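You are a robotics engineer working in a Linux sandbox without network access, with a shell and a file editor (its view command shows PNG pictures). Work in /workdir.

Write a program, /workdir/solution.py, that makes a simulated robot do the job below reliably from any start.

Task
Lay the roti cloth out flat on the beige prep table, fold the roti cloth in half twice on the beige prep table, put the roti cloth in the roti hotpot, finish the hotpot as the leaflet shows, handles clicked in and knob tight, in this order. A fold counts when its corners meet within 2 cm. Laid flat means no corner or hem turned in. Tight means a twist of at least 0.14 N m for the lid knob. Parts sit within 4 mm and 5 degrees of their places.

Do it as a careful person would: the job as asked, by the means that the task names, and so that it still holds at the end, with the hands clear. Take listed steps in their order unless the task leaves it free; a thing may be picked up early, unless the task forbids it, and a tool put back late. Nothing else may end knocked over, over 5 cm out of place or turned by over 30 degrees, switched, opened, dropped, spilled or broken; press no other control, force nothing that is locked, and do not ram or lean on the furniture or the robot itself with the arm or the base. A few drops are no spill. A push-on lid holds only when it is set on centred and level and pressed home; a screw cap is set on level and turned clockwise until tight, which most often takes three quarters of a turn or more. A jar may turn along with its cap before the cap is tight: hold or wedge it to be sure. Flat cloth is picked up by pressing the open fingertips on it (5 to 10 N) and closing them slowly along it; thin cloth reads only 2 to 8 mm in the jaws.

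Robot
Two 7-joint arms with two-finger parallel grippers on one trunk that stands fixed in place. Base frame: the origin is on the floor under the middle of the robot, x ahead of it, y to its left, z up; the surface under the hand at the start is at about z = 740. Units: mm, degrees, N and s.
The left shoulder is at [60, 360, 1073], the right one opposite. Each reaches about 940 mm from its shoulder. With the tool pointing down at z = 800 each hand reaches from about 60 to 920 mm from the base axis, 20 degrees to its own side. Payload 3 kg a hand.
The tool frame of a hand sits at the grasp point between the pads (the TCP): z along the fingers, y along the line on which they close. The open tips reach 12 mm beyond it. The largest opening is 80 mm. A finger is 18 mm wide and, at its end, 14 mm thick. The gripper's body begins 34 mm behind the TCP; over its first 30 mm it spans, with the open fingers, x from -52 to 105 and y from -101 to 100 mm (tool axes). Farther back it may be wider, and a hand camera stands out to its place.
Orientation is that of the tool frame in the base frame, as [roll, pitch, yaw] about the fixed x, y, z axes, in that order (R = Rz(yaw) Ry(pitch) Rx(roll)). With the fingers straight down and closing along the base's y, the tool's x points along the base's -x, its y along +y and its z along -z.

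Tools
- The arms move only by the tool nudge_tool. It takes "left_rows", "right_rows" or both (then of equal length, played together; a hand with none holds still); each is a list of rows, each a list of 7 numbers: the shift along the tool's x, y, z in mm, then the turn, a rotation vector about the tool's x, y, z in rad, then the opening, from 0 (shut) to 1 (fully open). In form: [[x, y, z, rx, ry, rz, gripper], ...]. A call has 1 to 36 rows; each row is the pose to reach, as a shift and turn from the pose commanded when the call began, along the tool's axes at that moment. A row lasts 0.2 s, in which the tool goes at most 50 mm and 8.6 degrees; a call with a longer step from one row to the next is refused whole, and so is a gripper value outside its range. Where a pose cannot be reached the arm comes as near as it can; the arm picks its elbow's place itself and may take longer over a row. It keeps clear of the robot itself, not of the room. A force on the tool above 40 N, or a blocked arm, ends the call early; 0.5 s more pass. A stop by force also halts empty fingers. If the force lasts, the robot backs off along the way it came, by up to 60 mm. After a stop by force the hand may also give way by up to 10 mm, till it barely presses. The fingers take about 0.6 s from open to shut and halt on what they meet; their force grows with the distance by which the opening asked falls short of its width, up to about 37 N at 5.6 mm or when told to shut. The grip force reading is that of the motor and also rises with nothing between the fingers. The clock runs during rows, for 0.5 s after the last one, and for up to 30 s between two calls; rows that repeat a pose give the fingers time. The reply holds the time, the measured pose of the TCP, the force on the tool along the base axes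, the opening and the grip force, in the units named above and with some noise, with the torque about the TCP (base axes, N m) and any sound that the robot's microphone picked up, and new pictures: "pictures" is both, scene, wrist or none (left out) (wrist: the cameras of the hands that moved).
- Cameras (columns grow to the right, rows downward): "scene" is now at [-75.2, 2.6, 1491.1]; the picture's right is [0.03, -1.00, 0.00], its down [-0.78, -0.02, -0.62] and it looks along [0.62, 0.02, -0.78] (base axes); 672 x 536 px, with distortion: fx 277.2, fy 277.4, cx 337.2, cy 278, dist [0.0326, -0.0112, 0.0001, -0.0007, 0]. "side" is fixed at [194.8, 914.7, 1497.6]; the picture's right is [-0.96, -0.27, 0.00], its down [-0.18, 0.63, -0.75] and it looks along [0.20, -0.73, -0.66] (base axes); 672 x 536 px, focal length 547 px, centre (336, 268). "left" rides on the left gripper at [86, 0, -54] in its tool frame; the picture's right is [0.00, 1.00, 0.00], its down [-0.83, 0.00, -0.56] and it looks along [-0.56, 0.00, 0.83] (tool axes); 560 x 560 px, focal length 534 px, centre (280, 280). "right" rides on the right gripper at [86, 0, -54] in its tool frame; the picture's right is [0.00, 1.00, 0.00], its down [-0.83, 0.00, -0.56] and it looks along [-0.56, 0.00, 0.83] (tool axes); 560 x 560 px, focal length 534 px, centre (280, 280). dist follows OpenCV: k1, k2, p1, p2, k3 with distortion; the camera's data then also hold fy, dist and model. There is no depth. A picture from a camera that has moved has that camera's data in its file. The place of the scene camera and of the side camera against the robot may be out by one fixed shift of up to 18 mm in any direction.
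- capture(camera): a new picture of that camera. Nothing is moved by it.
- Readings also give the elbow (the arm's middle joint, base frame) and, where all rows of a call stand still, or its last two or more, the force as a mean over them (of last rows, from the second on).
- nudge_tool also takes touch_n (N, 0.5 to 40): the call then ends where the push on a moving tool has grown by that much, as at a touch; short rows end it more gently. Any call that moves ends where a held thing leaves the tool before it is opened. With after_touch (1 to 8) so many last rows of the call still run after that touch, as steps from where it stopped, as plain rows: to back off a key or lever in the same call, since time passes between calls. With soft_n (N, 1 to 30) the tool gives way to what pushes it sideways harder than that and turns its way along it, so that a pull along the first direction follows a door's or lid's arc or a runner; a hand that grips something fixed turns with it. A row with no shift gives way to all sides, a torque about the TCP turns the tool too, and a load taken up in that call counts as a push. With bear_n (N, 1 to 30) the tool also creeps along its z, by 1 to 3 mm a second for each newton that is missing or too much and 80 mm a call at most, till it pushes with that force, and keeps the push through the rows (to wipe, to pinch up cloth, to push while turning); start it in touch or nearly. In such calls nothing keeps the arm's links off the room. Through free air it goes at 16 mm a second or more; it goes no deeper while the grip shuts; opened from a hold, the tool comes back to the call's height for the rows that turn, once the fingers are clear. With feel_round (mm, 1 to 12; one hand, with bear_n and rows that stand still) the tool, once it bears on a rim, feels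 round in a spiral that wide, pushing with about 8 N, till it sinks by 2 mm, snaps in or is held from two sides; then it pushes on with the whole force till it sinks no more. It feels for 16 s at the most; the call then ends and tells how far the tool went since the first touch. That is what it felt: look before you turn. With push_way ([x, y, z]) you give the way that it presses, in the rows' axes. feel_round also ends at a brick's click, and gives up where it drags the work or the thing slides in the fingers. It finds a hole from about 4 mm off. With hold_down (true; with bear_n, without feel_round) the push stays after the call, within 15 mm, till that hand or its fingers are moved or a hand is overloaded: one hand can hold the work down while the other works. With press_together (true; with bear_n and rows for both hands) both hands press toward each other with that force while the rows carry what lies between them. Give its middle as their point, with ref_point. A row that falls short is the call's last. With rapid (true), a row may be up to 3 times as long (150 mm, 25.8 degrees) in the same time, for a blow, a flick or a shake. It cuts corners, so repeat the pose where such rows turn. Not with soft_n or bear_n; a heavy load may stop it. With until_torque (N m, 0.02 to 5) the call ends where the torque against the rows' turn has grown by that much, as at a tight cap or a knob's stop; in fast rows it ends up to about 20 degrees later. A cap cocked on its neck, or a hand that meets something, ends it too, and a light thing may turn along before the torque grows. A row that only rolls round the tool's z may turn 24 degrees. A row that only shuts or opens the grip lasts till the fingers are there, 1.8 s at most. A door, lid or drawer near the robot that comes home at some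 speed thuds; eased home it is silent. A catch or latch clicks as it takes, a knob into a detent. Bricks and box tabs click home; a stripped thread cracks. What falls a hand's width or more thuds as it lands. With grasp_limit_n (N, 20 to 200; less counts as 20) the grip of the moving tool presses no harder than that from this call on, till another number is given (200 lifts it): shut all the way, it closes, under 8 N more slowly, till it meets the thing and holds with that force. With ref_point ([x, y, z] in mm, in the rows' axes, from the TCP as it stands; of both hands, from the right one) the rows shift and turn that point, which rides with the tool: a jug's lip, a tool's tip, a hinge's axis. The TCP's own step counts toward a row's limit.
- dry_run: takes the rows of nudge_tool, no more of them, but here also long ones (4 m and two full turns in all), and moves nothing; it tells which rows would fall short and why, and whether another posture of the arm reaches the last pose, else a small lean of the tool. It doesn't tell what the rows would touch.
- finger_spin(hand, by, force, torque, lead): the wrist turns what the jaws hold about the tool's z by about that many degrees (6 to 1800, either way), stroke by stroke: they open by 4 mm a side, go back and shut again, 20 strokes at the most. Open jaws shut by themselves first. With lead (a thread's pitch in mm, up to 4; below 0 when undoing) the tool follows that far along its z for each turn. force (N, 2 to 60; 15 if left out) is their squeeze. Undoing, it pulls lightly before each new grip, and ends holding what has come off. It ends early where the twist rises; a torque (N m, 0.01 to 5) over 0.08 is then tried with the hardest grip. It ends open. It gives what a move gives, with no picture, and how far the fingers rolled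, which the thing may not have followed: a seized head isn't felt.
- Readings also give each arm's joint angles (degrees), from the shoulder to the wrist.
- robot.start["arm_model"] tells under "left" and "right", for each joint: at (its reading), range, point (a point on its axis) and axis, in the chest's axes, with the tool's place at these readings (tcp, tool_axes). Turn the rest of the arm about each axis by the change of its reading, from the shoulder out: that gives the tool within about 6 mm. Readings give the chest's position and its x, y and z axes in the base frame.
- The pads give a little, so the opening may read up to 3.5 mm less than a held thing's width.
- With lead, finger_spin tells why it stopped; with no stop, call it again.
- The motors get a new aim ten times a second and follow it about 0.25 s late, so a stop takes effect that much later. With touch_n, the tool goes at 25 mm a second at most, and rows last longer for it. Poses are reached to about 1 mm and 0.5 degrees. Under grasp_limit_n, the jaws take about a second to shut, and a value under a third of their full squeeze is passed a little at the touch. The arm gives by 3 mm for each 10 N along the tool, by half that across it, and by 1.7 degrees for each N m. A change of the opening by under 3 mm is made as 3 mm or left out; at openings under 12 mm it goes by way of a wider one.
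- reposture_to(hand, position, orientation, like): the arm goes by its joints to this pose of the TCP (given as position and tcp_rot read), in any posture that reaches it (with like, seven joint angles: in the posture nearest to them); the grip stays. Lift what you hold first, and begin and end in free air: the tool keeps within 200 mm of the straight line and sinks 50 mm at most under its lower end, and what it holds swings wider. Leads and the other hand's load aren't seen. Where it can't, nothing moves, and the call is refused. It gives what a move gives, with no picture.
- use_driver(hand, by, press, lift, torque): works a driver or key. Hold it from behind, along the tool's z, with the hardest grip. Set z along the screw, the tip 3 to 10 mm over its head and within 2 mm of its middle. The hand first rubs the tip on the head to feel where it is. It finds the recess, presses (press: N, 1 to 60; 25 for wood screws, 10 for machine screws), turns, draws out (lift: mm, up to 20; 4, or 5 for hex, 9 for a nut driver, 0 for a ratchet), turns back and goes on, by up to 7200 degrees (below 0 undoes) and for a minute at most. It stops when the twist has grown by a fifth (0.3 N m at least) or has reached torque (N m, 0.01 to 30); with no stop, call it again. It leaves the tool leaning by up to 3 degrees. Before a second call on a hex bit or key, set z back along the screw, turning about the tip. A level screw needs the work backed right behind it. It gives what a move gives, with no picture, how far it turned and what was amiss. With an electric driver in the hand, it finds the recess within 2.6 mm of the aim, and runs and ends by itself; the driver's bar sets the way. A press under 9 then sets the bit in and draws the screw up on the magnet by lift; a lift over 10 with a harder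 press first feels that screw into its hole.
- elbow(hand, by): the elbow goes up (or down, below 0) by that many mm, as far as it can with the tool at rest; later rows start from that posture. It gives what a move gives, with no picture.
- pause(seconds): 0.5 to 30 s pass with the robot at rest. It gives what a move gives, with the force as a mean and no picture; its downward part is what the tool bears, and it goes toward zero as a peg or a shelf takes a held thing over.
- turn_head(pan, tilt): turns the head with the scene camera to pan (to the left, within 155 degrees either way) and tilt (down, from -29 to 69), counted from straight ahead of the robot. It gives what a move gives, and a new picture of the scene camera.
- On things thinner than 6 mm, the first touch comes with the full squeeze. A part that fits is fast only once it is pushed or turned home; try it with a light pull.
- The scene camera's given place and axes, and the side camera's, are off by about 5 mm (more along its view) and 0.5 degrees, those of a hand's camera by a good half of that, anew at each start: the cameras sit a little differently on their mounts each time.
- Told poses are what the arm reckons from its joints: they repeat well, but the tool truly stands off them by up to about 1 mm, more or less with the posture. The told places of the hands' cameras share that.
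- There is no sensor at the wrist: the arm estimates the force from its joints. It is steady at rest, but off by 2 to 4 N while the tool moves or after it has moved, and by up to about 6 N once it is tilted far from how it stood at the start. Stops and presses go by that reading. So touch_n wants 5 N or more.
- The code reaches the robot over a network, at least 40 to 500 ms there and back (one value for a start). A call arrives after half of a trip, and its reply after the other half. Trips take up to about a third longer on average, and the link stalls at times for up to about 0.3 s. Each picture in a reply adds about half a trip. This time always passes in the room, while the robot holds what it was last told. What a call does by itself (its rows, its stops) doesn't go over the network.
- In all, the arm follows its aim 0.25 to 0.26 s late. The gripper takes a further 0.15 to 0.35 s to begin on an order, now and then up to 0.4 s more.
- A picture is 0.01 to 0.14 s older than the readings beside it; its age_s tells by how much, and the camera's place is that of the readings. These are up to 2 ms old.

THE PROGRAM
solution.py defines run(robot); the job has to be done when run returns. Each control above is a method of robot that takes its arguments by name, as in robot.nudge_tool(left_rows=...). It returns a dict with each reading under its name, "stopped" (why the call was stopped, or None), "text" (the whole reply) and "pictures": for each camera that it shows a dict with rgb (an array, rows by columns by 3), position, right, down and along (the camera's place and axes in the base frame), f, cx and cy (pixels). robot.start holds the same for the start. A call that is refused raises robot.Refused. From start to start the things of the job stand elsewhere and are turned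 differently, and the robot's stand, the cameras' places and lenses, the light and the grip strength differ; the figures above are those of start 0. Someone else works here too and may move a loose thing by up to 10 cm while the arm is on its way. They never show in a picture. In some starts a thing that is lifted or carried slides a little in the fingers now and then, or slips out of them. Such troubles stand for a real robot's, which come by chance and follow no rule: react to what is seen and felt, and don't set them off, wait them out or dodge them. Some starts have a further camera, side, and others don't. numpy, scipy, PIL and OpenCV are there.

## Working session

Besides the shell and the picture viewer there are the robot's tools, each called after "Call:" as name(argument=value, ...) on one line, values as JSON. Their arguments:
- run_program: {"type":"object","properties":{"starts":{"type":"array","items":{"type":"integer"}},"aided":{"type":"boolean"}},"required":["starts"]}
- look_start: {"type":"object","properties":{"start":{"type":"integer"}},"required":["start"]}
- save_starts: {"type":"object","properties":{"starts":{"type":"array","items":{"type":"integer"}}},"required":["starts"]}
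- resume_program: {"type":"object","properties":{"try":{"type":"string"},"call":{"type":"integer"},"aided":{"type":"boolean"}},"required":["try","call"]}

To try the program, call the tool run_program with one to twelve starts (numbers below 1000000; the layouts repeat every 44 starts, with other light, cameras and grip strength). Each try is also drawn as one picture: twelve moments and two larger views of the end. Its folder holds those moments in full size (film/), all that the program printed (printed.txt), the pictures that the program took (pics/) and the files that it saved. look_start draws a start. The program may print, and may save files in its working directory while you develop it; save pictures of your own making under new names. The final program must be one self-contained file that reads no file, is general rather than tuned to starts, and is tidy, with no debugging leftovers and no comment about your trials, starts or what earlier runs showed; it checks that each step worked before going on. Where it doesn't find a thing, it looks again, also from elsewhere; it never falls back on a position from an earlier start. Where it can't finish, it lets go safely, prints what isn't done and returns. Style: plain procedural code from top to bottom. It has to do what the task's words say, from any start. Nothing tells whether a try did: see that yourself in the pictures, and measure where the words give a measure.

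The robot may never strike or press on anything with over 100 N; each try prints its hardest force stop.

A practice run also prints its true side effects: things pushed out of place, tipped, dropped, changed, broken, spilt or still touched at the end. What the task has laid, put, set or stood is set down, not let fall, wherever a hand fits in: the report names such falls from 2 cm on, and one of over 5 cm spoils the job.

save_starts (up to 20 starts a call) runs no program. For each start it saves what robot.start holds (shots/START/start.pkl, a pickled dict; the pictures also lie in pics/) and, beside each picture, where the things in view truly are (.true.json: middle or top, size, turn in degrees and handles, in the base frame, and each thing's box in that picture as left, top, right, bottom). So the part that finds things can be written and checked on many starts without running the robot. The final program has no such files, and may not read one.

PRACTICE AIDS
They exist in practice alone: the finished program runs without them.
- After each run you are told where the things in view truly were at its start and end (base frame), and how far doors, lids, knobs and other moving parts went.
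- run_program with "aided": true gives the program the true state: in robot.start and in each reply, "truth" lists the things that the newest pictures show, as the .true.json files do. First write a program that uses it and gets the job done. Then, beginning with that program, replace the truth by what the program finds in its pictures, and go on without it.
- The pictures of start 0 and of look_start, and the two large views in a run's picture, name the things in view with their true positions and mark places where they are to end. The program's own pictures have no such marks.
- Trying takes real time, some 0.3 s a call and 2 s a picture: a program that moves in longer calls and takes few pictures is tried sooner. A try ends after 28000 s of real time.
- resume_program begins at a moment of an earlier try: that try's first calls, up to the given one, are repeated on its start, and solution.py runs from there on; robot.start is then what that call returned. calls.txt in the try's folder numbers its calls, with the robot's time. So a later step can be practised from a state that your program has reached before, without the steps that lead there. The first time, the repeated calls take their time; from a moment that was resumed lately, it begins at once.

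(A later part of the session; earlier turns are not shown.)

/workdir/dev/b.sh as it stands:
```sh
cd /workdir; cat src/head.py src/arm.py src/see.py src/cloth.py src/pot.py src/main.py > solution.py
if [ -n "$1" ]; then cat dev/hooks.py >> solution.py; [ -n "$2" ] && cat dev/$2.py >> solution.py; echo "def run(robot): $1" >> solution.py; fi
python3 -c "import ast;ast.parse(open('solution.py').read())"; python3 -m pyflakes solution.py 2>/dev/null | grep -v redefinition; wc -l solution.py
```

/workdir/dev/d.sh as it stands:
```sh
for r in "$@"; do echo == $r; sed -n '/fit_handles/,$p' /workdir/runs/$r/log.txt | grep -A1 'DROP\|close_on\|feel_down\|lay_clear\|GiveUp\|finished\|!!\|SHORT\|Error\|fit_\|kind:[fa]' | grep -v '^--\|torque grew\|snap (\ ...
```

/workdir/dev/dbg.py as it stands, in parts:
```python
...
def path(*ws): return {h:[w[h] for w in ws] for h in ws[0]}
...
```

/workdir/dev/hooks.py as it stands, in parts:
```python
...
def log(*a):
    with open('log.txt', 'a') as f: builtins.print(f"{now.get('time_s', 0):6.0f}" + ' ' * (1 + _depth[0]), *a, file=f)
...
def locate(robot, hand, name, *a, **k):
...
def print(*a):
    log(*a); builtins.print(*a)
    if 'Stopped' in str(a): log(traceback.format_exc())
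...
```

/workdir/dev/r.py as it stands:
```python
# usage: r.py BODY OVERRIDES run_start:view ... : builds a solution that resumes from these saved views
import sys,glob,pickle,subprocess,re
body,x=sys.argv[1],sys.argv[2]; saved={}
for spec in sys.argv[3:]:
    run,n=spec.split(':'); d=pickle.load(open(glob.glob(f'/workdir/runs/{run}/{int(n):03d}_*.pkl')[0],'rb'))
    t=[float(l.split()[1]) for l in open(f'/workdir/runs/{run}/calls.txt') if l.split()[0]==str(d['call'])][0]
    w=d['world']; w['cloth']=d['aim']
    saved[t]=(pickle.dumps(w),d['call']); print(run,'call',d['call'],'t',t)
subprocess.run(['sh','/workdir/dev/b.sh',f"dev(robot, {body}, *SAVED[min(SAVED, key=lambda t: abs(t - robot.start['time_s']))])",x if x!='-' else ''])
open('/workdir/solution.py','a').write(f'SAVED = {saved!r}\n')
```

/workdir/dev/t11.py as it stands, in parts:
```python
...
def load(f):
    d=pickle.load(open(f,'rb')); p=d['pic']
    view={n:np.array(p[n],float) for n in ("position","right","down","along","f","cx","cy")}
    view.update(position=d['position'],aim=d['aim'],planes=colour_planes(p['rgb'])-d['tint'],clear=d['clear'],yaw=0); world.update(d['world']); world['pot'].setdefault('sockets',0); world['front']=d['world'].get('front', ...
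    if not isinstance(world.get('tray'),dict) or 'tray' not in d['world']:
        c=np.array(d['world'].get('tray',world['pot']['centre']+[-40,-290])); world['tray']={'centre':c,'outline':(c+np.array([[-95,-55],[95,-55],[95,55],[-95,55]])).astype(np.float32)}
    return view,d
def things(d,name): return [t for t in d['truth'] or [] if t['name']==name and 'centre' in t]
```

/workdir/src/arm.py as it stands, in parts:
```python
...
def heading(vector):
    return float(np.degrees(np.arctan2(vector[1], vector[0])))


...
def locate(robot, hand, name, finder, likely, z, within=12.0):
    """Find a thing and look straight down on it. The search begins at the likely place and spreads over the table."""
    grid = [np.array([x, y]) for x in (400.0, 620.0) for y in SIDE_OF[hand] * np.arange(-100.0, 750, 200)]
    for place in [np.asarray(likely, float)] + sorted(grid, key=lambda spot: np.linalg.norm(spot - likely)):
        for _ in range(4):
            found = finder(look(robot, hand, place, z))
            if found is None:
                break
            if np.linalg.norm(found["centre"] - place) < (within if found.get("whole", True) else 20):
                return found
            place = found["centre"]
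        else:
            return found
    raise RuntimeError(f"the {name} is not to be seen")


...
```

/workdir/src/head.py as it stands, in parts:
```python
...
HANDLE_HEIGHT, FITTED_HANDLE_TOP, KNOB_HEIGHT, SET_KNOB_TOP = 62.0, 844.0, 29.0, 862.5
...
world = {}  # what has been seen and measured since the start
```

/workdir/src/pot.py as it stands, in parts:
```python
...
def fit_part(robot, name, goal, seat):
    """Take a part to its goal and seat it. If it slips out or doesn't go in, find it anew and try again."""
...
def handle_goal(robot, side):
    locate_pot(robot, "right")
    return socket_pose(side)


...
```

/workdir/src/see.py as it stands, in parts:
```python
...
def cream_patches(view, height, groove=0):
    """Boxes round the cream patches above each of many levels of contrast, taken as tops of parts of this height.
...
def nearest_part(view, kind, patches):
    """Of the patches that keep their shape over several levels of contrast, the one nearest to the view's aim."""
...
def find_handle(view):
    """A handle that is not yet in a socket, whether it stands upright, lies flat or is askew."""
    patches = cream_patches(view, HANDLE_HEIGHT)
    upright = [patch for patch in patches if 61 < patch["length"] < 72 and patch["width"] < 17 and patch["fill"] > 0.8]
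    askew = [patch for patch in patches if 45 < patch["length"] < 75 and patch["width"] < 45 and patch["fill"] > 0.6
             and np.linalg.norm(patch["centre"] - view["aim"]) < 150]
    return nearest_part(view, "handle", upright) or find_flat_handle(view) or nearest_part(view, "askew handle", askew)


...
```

```bash
cd /workdir && sh dev/d.sh 103_start242 | cut -c1-220 | head -40; tail -20 runs/103_start242/log.txt | cut -c1-200; ls runs/103_start242/*.pkl | tail -22
```

```text
== 103_start242

57 fit_handles c24
62 #11 handle tray {[564,-418]} e'[-3,-2]', -91.0)
86 close_on [557,-415,801,88,0,0] c40 fd[557,-415,801,88,0,0] > 801 g 35.7 fd[483,-136,827,82,0,0] > 836 g 11.6
119 close_on [621,-416,801,88,0,0] c56 fd[621,-416,801,88,0,0] > 800 g 35.7
137 DROP handle 0.71 [('[483,-138,813]', 0), ('[865,-361,771]', 180)]
223 GiveUp the handle is not to be seen
233 END cpu 44 {left:[2,1,5] right:[0,4,-2]}

    95    -> [557.3,-414.6,801.7,88.5,0,-0.2] gaps 79.9 11.6
    95   carry handle [483.5,-136.1,837,82,0,0] (call 44)
   102    -> True gaps 79.9 11.6
   102   feel_down [483.5,-136.1,827,82,0,0] (call 47)
   102    !! heard: snap (call 48)
   105    -> 836.6 gaps 79.9 11.6
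   114   #18 hotpot {centre:[630.8,-157.2] sockets:172 radius:127.3} ('err', '[-0.2,0.8]', -98.0)
   114   take handle (call 52)
   119    #20 handle {centre:[621,-416.9] top:807 kind:handle heading:88.7} ('err', '[1,0.1]', -91.0)
   119    close_on [621,-416.9,801,88.7,0,0] [[6],36,0,[8,20],[0],0] (call 56)
   124     feel_down [621,-416.9,801,88.7,0,0] (call 58)
   127      -> 800.7 gaps 79.9 35.7
   128     -> True gaps 79.9 11.6
   128    -> [620.6,-416.8,800.8,88.6,-0.1,-0.2] gaps 79.9 11.6
   137   DROP handle 0.71 [('[483,-138,813]', 0), ('[865,-361,771]', 180)]
   146   #21 hotpot {centre:[630.8,-157.3] sockets:172 radius:127.4} ('err', '[-0.2,0.7]', -98.0)
   146   take handle (call 68)
   212    reposture right [35.1,7.4,-65.2,133.1,12.1,10.3,-182.5] [-73.8,4.3,41.2,132,-23.3,11.4,-156]
   223  GiveUp the handle is not to be seen
   233  END cpu 44 {left:[2.9,1.8,5] right:[0.7,4.2,-2]}
runs/103_start242/011_locate.pkl
runs/103_start242/012_locate.pkl
runs/103_start242/013_g.pkl
runs/103_start242/014_g.pkl
runs/103_start242/015_locate.pkl
runs/103_start242/016_locate.pkl
runs/103_start242/017_locate.pkl
runs/103_start242/018_locate.pkl
runs/103_start242/019_locate.pkl
runs/103_start242/020_locate.pkl
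runs/103_start242/021_locate.pkl
runs/103_start242/022_locate.pkl
runs/103_start242/023_locate.pkl
runs/103_start242/024_locate.pkl
runs/103_start242/025_locate.pkl
runs/103_start242/026_locate.pkl
runs/103_start242/027_locate.pkl
runs/103_start242/028_locate.pkl
runs/103_start242/029_locate.pkl
runs/103_start242/030_locate.pkl
runs/103_start242/031_locate.pkl
runs/103_start242/032_locate.pkl
```

View /workdir/runs/103_start242/film.png

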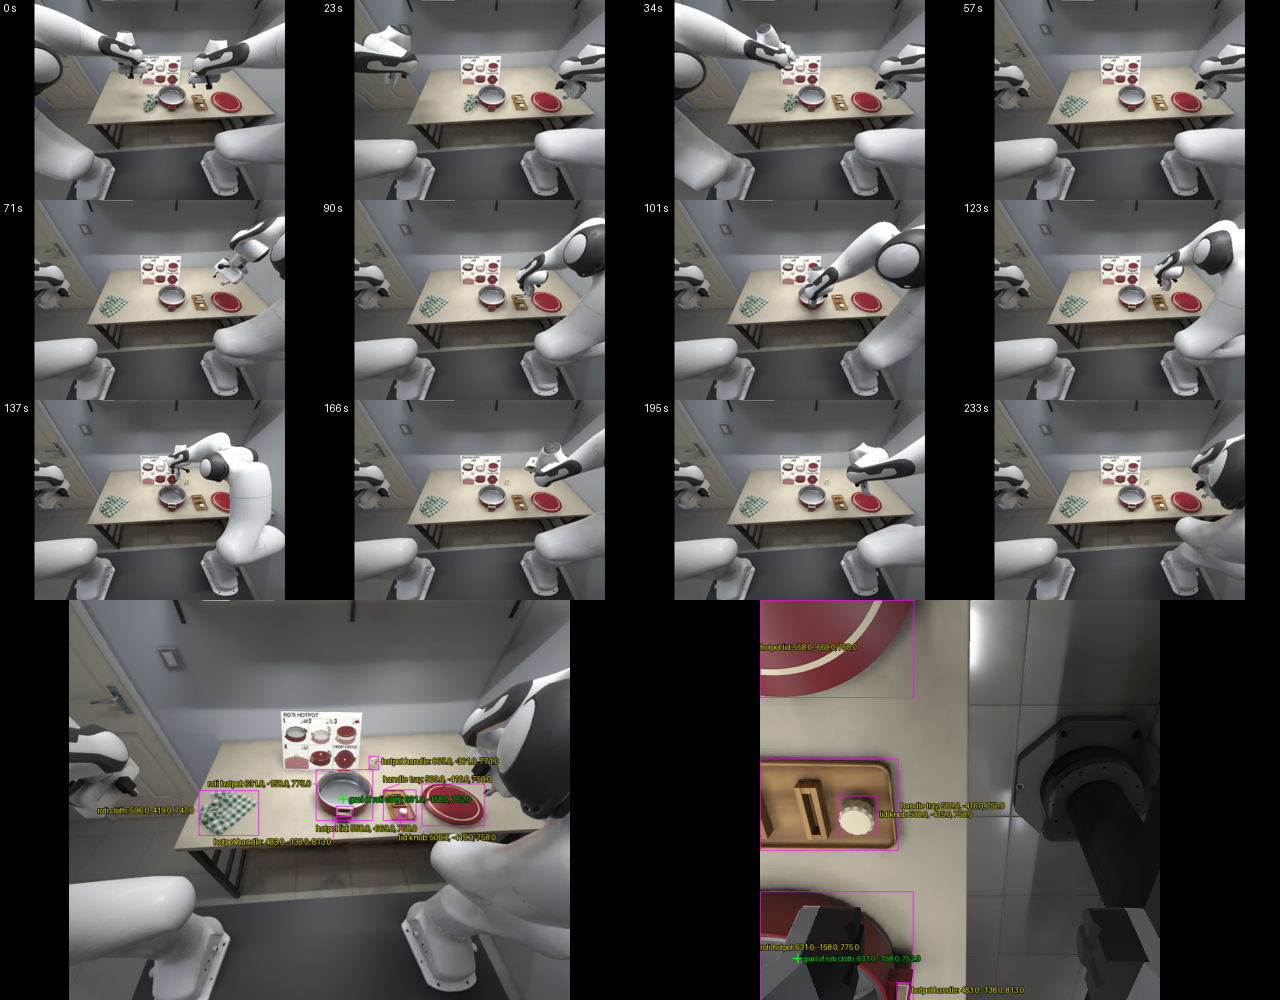

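```bash
cd /workdir && cat dev/t11.py; cat dev/t52.py; python3 dev/t52.py 103_start242:22 103_start242:23 103_start242:24 102_start245:22 102_start245:23 102_start245:18; sh dev/d.sh 102_start245 | cut -c1-200; ls runs/102_start245/*.pkl | tr '\n' ' '
```

```text
import sys; sys.path.insert(0,'/workdir/dev')
import pickle,glob,re
src=''.join(open(f'/workdir/src/{n}.py').read() for n in ('head','arm','see','cloth','pot')); exec(src)
world.update({'tint': {h: np.zeros(3) for h in HANDS}, 'camera error': {h: np.zeros(3) for h in HANDS},'pot': {'centre': np.array([550.0, 0.0]), 'sockets': 0.0}, 'level in pot': POT_FLOOR + 7,'leaflet': np.zeros((0, 2)), 'fitted handles': np.zeros((0, 2)), 'cloth faces': 0.0})
def load(f):
    d=pickle.load(open(f,'rb')); p=d['pic']
    view={n:np.array(p[n],float) for n in ("position","right","down","along","f","cx","cy")}
    view.update(position=d['position'],aim=d['aim'],planes=colour_planes(p['rgb'])-d['tint'],clear=d['clear'],yaw=0); world.update(d['world']); world['pot'].setdefault('sockets',0); world['front']=d['world'].get('front',245)
    if not isinstance(world.get('tray'),dict) or 'tray' not in d['world']:
        c=np.array(d['world'].get('tray',world['pot']['centre']+[-40,-290])); world['tray']={'centre':c,'outline':(c+np.array([[-95,-55],[95,-55],[95,55],[-95,55]])).astype(np.float32)}
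    return view,d
def things(d,name): return [t for t in d['truth'] or [] if t['name']==name and 'centre' in t]
exec(open('/workdir/dev/t11.py').read())
ims=[]
for a in sys.argv[1:]:
    r,n=a.split(':'); f=glob.glob(f'/workdir/runs/{r}/{int(n):03d}_*.pkl')[0]
    view,d=load(f); ims.append(d['pic']['rgb'][:,:,::-1])
while len(ims)%3: ims.append(ims[0]*0)
cv2.imwrite('/workdir/pics/t52.png',np.vstack([np.hstack(ims[i:i+3]) for i in range(0,len(ims),3)]))
== 102_start245

61 fit_handles c27
65 #12 handle tray {[400,-357]} e'[-4,-1]', -94.0)
86 close_on [392,-356,801,86,15,-0] c43 fd[392,-356,801,86,15,-0] > 800 g 36.1
92 lay_clear handle {[392,-356] top:807 handle heading:86} [15,0] c47
92 carry handle [590,-357,790,90,15,0] c47 fd[590,-357,745,90,15,0] > 793 g 11.4
108 close_on [590,-357,796,90,0,0] c56 fd[590,-357,796,90,0,0] > 795 g 35.7 fd[346,17,827,58,0,0] > 839 g 11.4 > 837 g 11.4
143 close_on [456,-360,801,86,0,0] c73 fd[456,-360,801,86,0,0] > 800 g 35.7
159 DROP handle 0.85 [('[348,19,813]', 0), ('[512,-289,779]', 165)]
244 GiveUp the handle is not to be seen
252 END cpu 50 {left:[2,-2,1] right:[-0,3,1]}

runs/102_start245/001_survey.pkl runs/102_start245/002_locate.pkl runs/102_start245/003_locate.pkl runs/102_start245/004_g.pkl runs/102_start245/005_g.pkl runs/102_start245/006_locate.pkl runs/102_start245/007_locate.pkl runs/102_start245/008_heap_away.pkl runs/102_start245/009_locate.pkl runs/102_start245/010_slide.pkl runs/102_start245/011_survey_tray.pkl runs/102_start245/012_locate.pkl runs/102_start245/013_locate.pkl runs/102_start245/014_g.pkl runs/102_start245/015_g.pkl runs/102_start245/016_locate.pkl runs/102_start245/017_locate.pkl runs/102_start245/018_locate.pkl runs/102_start245/019_locate.pkl runs/102_start245/020_locate.pkl runs/102_start245/021_locate.pkl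 runs/102_start245/022_locate.pkl runs/102_start245/023_locate.pkl runs/102_start245/024_locate.pkl runs/102_start245/025_locate.pkl runs/102_start245/026_locate.pkl runs/102_start245/027_locate.pkl runs/102_start245/028_locate.pkl runs/102_start245/029_locate.pkl runs/102_start245/030_locate.pkl runs/102_start245/031_locate.pkl runs/102_start245/032_locate.pkl runs/102_start245/033_locate.pkl runs/102_start245/034_locate.pkl runs/102_start245/035_locate.pkl runs/102_start245/036_locate.pkl 
```

View /workdir/pics/t52.png

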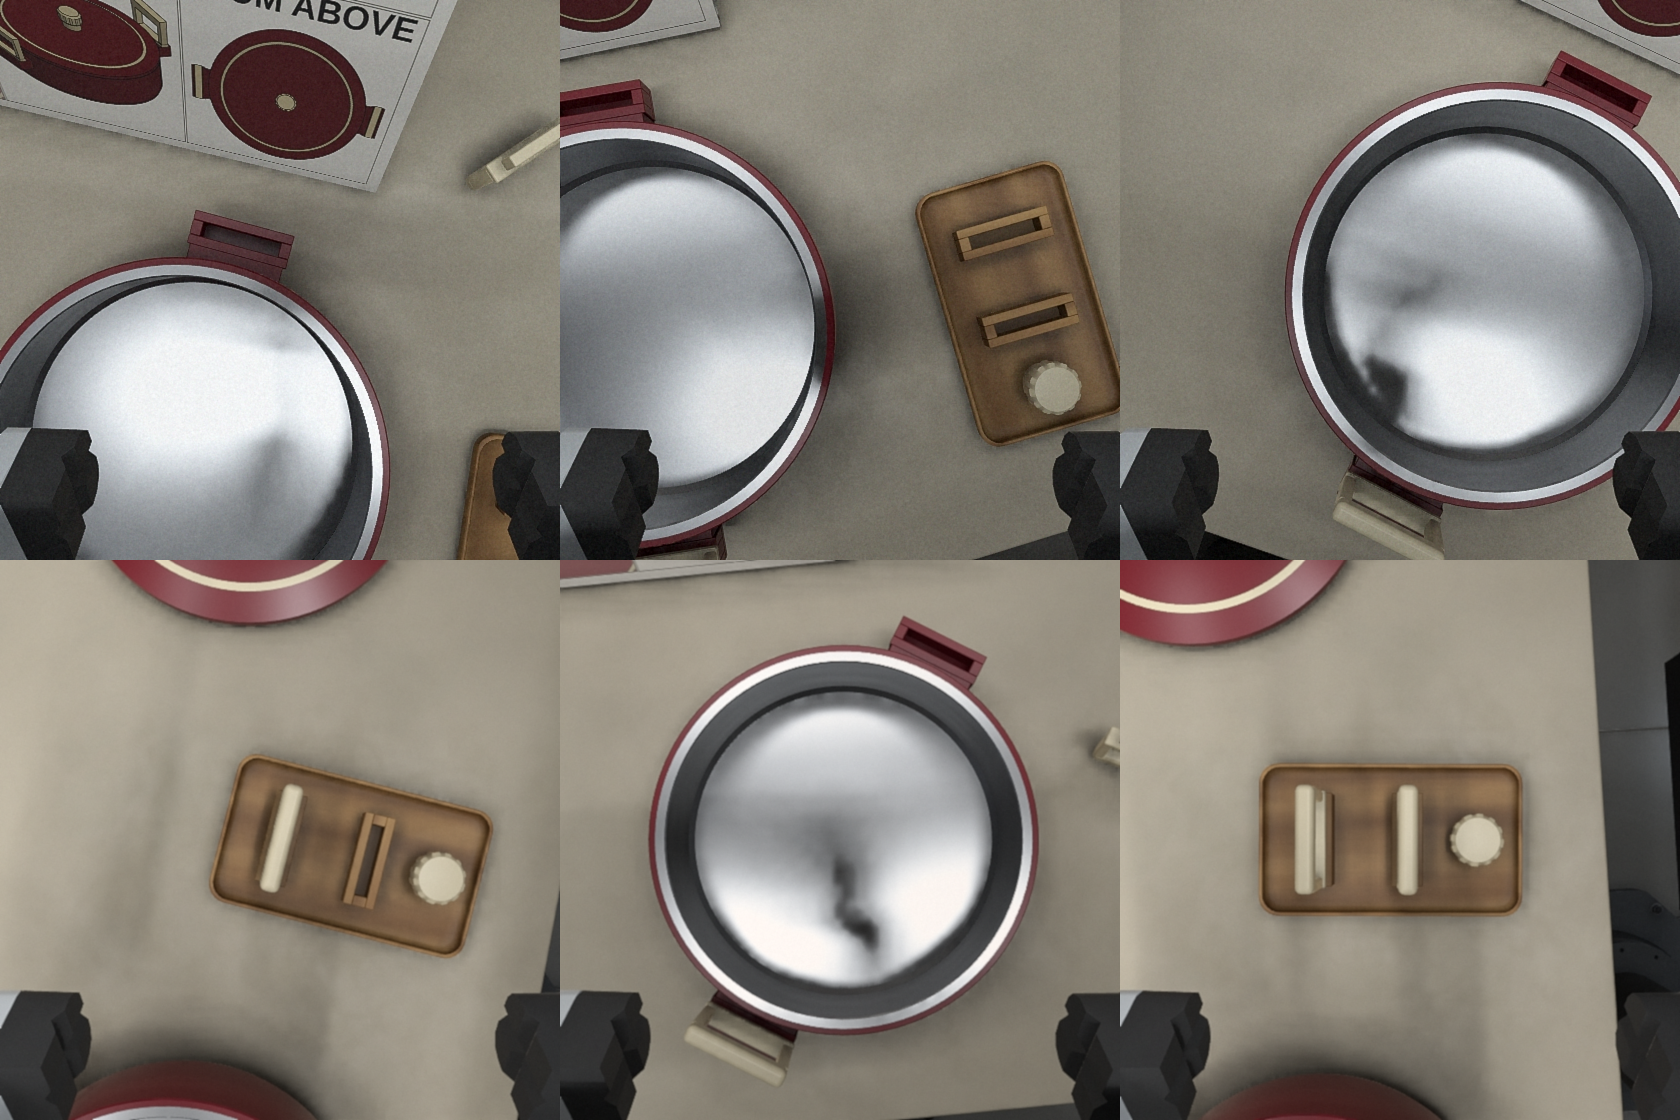

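```bash
cd /workdir && python3 dev/t52.py 102_start245:24 102_start245:25 102_start245:26 102_start245:27 102_start245:28 102_start245:29; cat > dev/t57.py <<'E'
exec(open('/workdir/dev/t11.py').read())
for a in sys.argv[1:]:
    r,n=a.split(':'); f=glob.glob(f'/workdir/runs/{r}/{int(n):03d}_*.pkl')[0]
    view,d=load(f); P=cream_patches(view,HANDLE_HEIGHT)
    T=[t for t in things(d,'hotpot handle')]
    print(a,'aim',np.round(view['aim']),[(t['centre'],t['tilt'],t['yaw']) for t in T])
    for t in T:
        if t['tilt']>100:
            for p in P:
                if np.linalg.norm(p['centre']-t['centre'][:2])<40: print('   ',np.round(p['centre']),round(p['length']),round(p['width']),round(p['fill'],2),round(p['heading']))
E
python3 dev/t57.py 102_start245:24 102_start245:25 102_start245:26 102_start245:27 102_start245:28
```

```text
102_start245:24 aim [ 599. -140.] [([348.0, 19.0, 813.0], 0, -122.0), ([512.0, -289.0, 779.0], 165, 60.0)]
    [ 546. -286.] 64 24 0.55 75
102_start245:25 aim [ 620. -100.] [([348.0, 19.0, 813.0], 0, -122.0), ([512.0, -289.0, 779.0], 165, 60.0)]
102_start245:26 aim [ 620. -300.] [([348.0, 19.0, 813.0], 0, -122.0), ([512.0, -289.0, 779.0], 165, 60.0)]
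    [ 516. -286.] 67 15 0.56 56
    [ 515. -286.] 66 15 0.56 56
    [ 516. -286.] 66 15 0.54 56
    [ 515. -286.] 65 15 0.51 57
102_start245:27 aim [ 400. -100.] [([348.0, 19.0, 813.0], 0, -122.0), ([512.0, -289.0, 779.0], 165, 60.0)]
102_start245:28 aim [276. -60.] [([348.0, 19.0, 813.0], 0, -122.0), ([512.0, -289.0, 779.0], 165, 60.0)]
```

View /workdir/pics/t52.png

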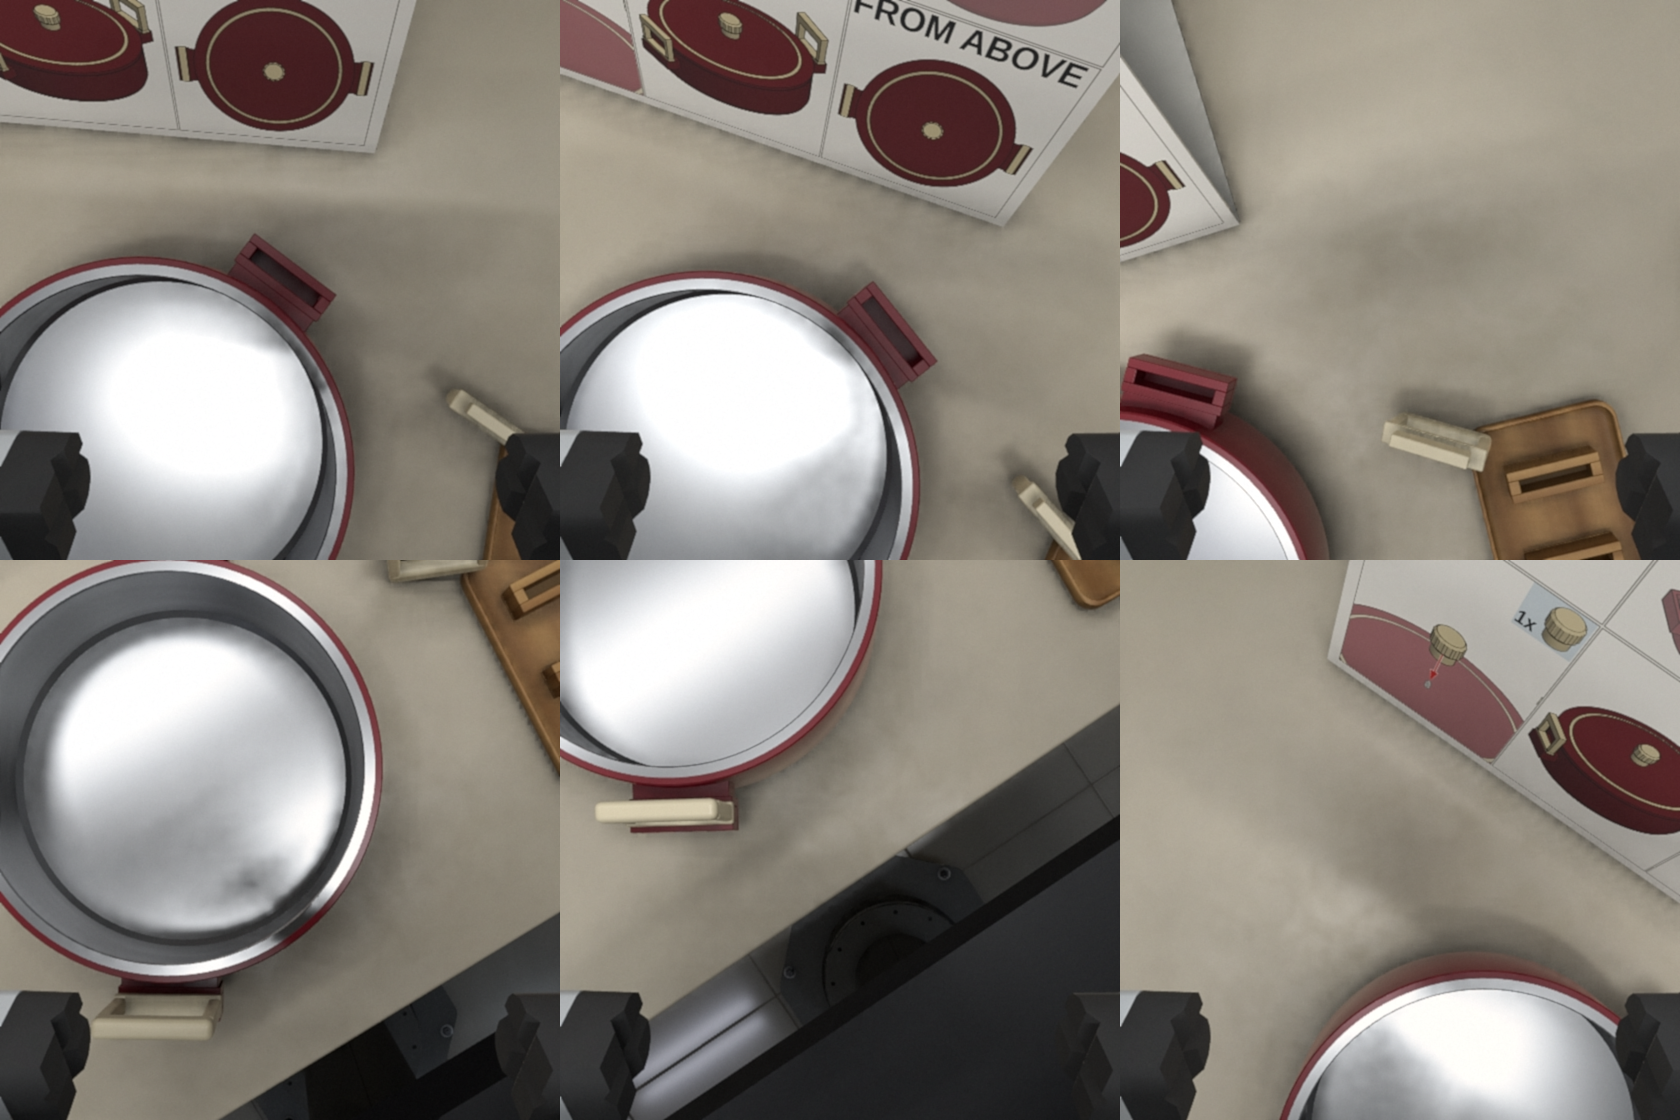

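```bash
cd /workdir && cat > dev/t58.py <<'E'
exec(open('/workdir/dev/t11.py').read())
from multiprocessing import Pool
def one(f):
    try: view,d=load(f)
    except Exception as e: return None
    if 'tray' not in d['world'] or not isinstance(d['world']['tray'],dict) or not d['truth'] or abs(view['position'][2]-1136)>15 or view['position'][1]>350: return None
    P=cream_patches(view,HANDLE_HEIGHT); T=things(d,'hotpot handle'); out=[]
    for fill in (.6,.5):
        askew=[p for p in P if 45<p['length']<75 and p['width']<45 and p['fill']>fill and np.linalg.norm(p['centre']-view['aim'])<150]
        r=nearest_part(view,'askew handle',askew)
        out.append(None if r is None else (bool(T) and min(np.linalg.norm(r['centre']-t['centre'][:2]) for t in T)<35, np.round(r['centre']).tolist()))
    return f,out
fs=[f for r in ('102','103','101') for f in sorted(glob.glob(f'/workdir/runs/{r}_start*/*locate.pkl'))]
with Pool(6) as p: R=[r for r in p.map(one,fs) if r]
print(len(R))
for k in (0,1): print(k,'false',sum(o[k] is not None and not o[k][0] for f,o in R),'true',sum(o[k] is not None and o[k][0] for f,o in R))
for f,o in R:
    if any(x is not None and not x[0] for x in o) or (o[0] is None)!=(o[1] is None): print(f[14:-11],o)
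E
nproc; time python3 dev/t58.py | head -70
```

```text
2
273
0 false 7 true 139
1 false 7 true 140
102_start245/026 [None, (np.True_, [515.0, -286.0])]
102_start245/027 [(np.False_, [276.0, -60.0]), (np.False_, [276.0, -60.0])]
102_start245/031 [(np.False_, [277.0, 59.0]), (np.False_, [277.0, 59.0])]
102_start248/043 [(np.False_, [328.0, -95.0]), (np.False_, [328.0, -95.0])]
102_start248/044 [(np.False_, [325.0, -120.0]), (np.False_, [325.0, -120.0])]
101_start233/023 [(np.False_, [377.0, -195.0]), (np.False_, [377.0, -195.0])]
101_start238/019 [(np.False_, [271.0, -151.0]), (np.False_, [271.0, -151.0])]
101_start239/019 [(np.False_, [232.0, -314.0]), (np.False_, [232.0, -314.0])]
real	0m39.564s
user	1m5.912s
sys	0m8.873s
```

```bash
cd /workdir && python3 - <<'E'
import sys
sys.path.insert(0,'/workdir/dev'); from ed import *
sub('see','''patch["width"] < 45 and patch["fill"] > 0.6''','''patch["width"] < 45 and patch["fill"] > 0.5''')
sub('arm','''for x in (400.0, 620.0) for y''','''for x in (400.0, 600.0, 800.0) for y''')
E
cat > dev/x13.py <<'E'
def rest(robot):
    side = heading(world['pot']['centre'] - world['fitted handles'][0])
    try: fit_part(robot, 'handle', lambda robot: handle_goal(robot, side), seat_handle); log('finished')
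    except RuntimeError as e: log('GiveUp', e)
E
python3 dev/r.py rest x13 102_start245:24 103_start242:22
```

```text
1562 solution.py
102_start245 call 87 t 169.3
103_start242 call 70 t 148.5
```

Call:
resume_program(try="102_start245", call=87, aided=true)

```text
start 245: the program ran to its end; ended at 282 s after 38 calls; force stops 0; side effects: none; picture: runs/104_start245/film.png
truly, at the start (base frame, mm): roti cloth middle [500.0, 176.0, 752.0], its own corners [[405.0, 164.0, 741.0], [462.0, 241.0, 741.0], [610.0, 284.0, 741.0], [565.0, 96.0, 741.0]], 39% lying open; beige prep table top [645.0, -130.0, 740.0], turned -90.0 degrees; roti hotpot top [474.0, -60.0, 752.0], turned 58.0 degrees; roti hotpot middle [474.0, -60.0, 775.0], turned 58.0 degrees; hotpot lid middle [532.0, -637.0, 758.0], turned 169.0 degrees; lid knob middle [345.0, -352.0, 758.0], turned -94.0 degrees; hotpot handle middle [393.0, -355.0, 778.0], turned -94.0 degrees; hotpot handle middle [457.0, -359.0, 778.0], turned -94.0 degrees; hotpot leaflet middle [793.0, 13.0, 873.0], turned -90.0 degrees; handle tray middle [405.0, -356.0, 750.0], turned -94.0 degrees
truly, at the end (base frame, mm): roti cloth middle [460.0, 447.0, 749.0], its own corners [[326.0, 411.0, 741.0], [393.0, 525.0, 741.0], [542.0, 606.0, 741.0], [580.0, 337.0, 741.0]], 62% lying open; beige prep table top [645.0, -130.0, 740.0], turned -90.0 degrees; roti hotpot top [474.0, -60.0, 752.0], turned 58.0 degrees; roti hotpot middle [474.0, -60.0, 775.0], turned 58.0 degrees; hotpot lid middle [532.0, -637.0, 758.0], turned 169.0 degrees; lid knob middle [345.0, -352.0, 758.0], turned -94.0 degrees; hotpot handle middle [348.0, 19.0, 813.0], turned -122.0 degrees; hotpot handle middle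 [512.0, -289.0, 779.0], turned 60.0 degrees
```

Call:
resume_program(try="103_start242", call=70, aided=true)

```text
start 242: the program ran to its end; ended at 290 s after 53 calls; force stops 0; side effects: none; picture: runs/105_start242/film.png
truly, at the start (base frame, mm): roti cloth middle [590.0, 42.0, 757.0], its own corners [[505.0, 70.0, 741.0], [585.0, 113.0, 741.0], [705.0, 95.0, 748.0], [571.0, -25.0, 745.0]], 31% lying open; beige prep table top [795.0, -230.0, 740.0], turned -90.0 degrees; roti hotpot top [631.0, -157.0, 752.0], turned -98.0 degrees; roti hotpot middle [631.0, -157.0, 775.0], turned -98.0 degrees; hotpot lid middle [558.0, -669.0, 758.0], turned 6.0 degrees; lid knob middle [508.0, -415.0, 758.0], turned -91.0 degrees; hotpot handle middle [556.0, -416.0, 778.0], turned -91.0 degrees; hotpot handle middle [620.0, -417.0, 778.0], turned -91.0 degrees; handle tray middle [568.0, -416.0, 750.0], turned -91.0 degrees; hotpot leaflet middle [946.0, -68.0, 873.0], turned -96.0 degrees
truly, at the end (base frame, mm): roti cloth middle [596.0, 419.0, 747.0], its own corners [[475.0, 389.0, 741.0], [623.0, 532.0, 741.0], [701.0, 505.0, 758.0], [627.0, 260.0, 741.0]], 61% lying open; beige prep table top [795.0, -230.0, 740.0], turned -90.0 degrees; roti hotpot top [633.0, -158.0, 752.0], turned -98.0 degrees; roti hotpot middle [633.0, -158.0, 775.0], turned -98.0 degrees; hotpot lid middle [558.0, -669.0, 758.0], turned 6.0 degrees; lid knob middle [508.0, -415.0, 758.0], turned -91.0 degrees; hotpot handle middle [485.0, -138.0, 813.0], turned -98.0 degrees; hotpot handle middle [781.0, -177.0, 813.0], turned 82.0 degrees; hotpot leaflet middle [946.0, -68.0, 873.0], turned -96.0 degrees; handle tray middle [569.0, -416.0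, 750.0], turned -91.0 degrees
```

```bash
cd /workdir; cut -c1-200 runs/104_start245/log.txt | head -30; echo; grep -v 'press_d\|->' runs/105_start242/log.txt | cut -c1-170 | head -40; python3 dev/t57.py $(ls runs/104_start245/*.pkl | sed 's,runs/,,; s,/0*,:,; s,_[a-z_]*.pkl,,' | head -8)
```

```text
   171  #1 hotpot {centre:[473,-61.6] sockets:147.8 radius:127.4} ('err', '[-1,-1.6]', 58.0)
   171  take handle (call 89)
   281  GiveUp the handle is not to be seen
   281  END cpu 63 {left:[2.9,-2,1] right:[-0.6,3.2,0.9]}

   151  #1 hotpot {centre:[630.6,-157.1] sockets:172 radius:127.4} ('err', '[-0.4,0.9]', -98.0)
   151  take handle (call 72)
   164   #4 handle {centre:[864.9,-359.1] top:802 kind:askew handle heading:132.4} ('err', '[-0.1,1.9]', 131.0)
   164   close_on [864.9,-359.1,808,-47.6,0,15] [[-6,8,24],44,0,[8,20],[0],0] (call 78)
   171    MOVE SHORT {'right': ('[837.8,-358.3,987,92.8,21.8,5.4]', '[864.9,-359.1,890,-47.6,0,15]', '[13.2,65.9,-24.6,30.1,0.6,91.5,-90.3]')}
   171    reposture right [13.2,65.9,-24.6,30.1,0.6,91.5,-90.3] [-6.3,54.5,7.2,65,5.8,50.2,41.7]
   176    feel_down [864.9,-359.1,808,-47.6,0,15] (call 81)
   182    feel_down [864.9,-359.1,794,-47.6,0,15] (call 84)
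   185   lay_clear handle {centre:[864.9,-359.1] top:802 kind:askew handle heading:132.4} [0,15] (call 86)
   185    carry handle [754.3,-418.5,790,-90,0,30] (call 86)
   194    feel_down [754.3,-418.5,745,-90,0,30] (call 90)
   209   #5 handle {kind:flat handle centre:[746.8,-418.7] top:752 heading:0} ('err', '[3.8,1.3]', 91.0)
   209   close_on [746.8,-418.7,752,0,0,0] [[0,20],0,40,[16,34],[0,12,-12],0] (call 96)
   221    feel_down [746.8,-418.7,752,0,0,0] (call 98)
   229   lay_clear handle {kind:flat handle centre:[746.8,-418.7] top:752 heading:0} [0,0] (call 100)
   229    carry handle [756.1,-418.3,790,90,0,0] (call 100)
   239    feel_down [756.1,-418.3,745,90,0,0] (call 104)
   250   reposture right [-55.3,15.8,50.3,121.1,-42.1,18.2,-143.1] [-25.8,10.4,20.3,123.2,-22.1,13.9,-157]
   252   #6 handle {kind:flat handle centre:[755.5,-418.8] top:752 heading:88} ('err', '[0.5,4.2]', 180.0)
   252   close_on [755.9,-406.8,756,88,45,0] [[0],80,0,[63,69],[0],12] (call 110)
   261    feel_down [755.9,-406.8,756,88,45,0] (call 112)
   265  carry handle [768.7,-176.5,828,-8,-45,0] (call 114)
   276  feel_down [768.7,-176.5,818,-8,-45,0] (call 117)
   283   !! heard: snap stopped in row 10 (right hand): it sank and bears again, or is held from two sides; the commanded pose is now the measured one (call 121)
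   290  finished
   290  END cpu 19 {left:[2.9,1.8,5] right:[0.7,4.2,-2]}
104_start245:1 aim [473. -62.] [([348.0, 19.0, 813.0], 0, -122.0), ([512.0, -289.0, 779.0], 165, 60.0)]
104_start245:2 aim [ 599. -140.] [([348.0, 19.0, 813.0], 0, -122.0), ([512.0, -289.0, 779.0], 165, 60.0)]
    [ 542. -298.] 38 19 0.62 81
104_start245:3 aim [ 600. -100.] [([348.0, 19.0, 813.0], 0, -122.0), ([512.0, -289.0, 779.0], 165, 60.0)]
104_start245:4 aim [ 600. -300.] [([348.0, 19.0, 813.0], 0, -122.0), ([512.0, -289.0, 779.0], 165, 60.0)]
    [ 517. -287.] 66 20 0.52 59
    [ 517. -287.] 66 20 0.5 58
    [ 515. -286.] 66 14 0.56 57
    [ 516. -281.] 56 13 0.59 49
    [ 516. -281.] 56 12 0.59 50
104_start245:5 aim [ 400. -100.] [([348.0, 19.0, 813.0], 0, -122.0), ([512.0, -289.0, 779.0], 165, 60.0)]
104_start245:6 aim [276. -60.] [([348.0, 19.0, 813.0], 0, -122.0), ([512.0, -289.0, 779.0], 165, 60.0)]
104_start245:7 aim [ 800. -100.] [([348.0, 19.0, 813.0], 0, -122.0), ([512.0, -289.0, 779.0], 165, 60.0)]
104_start245:8 aim [600. 100.] [([348.0, 19.0, 813.0], 0, -122.0), ([512.0, -289.0, 779.0], 165, 60.0)]
```

```bash
cd /workdir && sed -i 's/patch\["width"\] < 45 and patch\["fill"\] > 0.5$/patch["width"] < 45 and patch["fill"] > 0.45/' src/see.py && grep -n '0.45' src/see.py; sed -i "s/for fill in (.6,.5)/for fill in (.6,.45)/; s/('102','103','101')/('102','104','101')/" dev/t58.py; python3 dev/t58.py | head -40; sh dev/b.sh; python3 dev/lint.py; grep -c 'DEV HOOKS\|pickle\|open(' solution.py
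```

```text
257:    askew = [patch for patch in patches if 45 < patch["length"] < 75 and patch["width"] < 45 and patch["fill"] > 0.45
275
0 false 9 true 134
1 false 9 true 136
102_start245/026 [None, (np.True_, [515.0, -286.0])]
102_start245/027 [(np.False_, [276.0, -60.0]), (np.False_, [276.0, -60.0])]
102_start245/031 [(np.False_, [277.0, 59.0]), (np.False_, [277.0, 59.0])]
102_start248/043 [(np.False_, [328.0, -95.0]), (np.False_, [328.0, -95.0])]
102_start248/044 [(np.False_, [325.0, -120.0]), (np.False_, [325.0, -120.0])]
104_start245/004 [None, (np.True_, [516.0, -287.0])]
104_start245/005 [(np.False_, [276.0, -60.0]), (np.False_, [276.0, -60.0])]
104_start245/011 [(np.False_, [277.0, 61.0]), (np.False_, [277.0, 61.0])]
101_start233/023 [(np.False_, [377.0, -195.0]), (np.False_, [377.0, -195.0])]
101_start238/019 [(np.False_, [271.0, -151.0]), (np.False_, [271.0, -151.0])]
101_start239/019 [(np.False_, [232.0, -314.0]), (np.False_, [232.0, -314.0])]
1477 solution.py
unused top set()
long []
0
```

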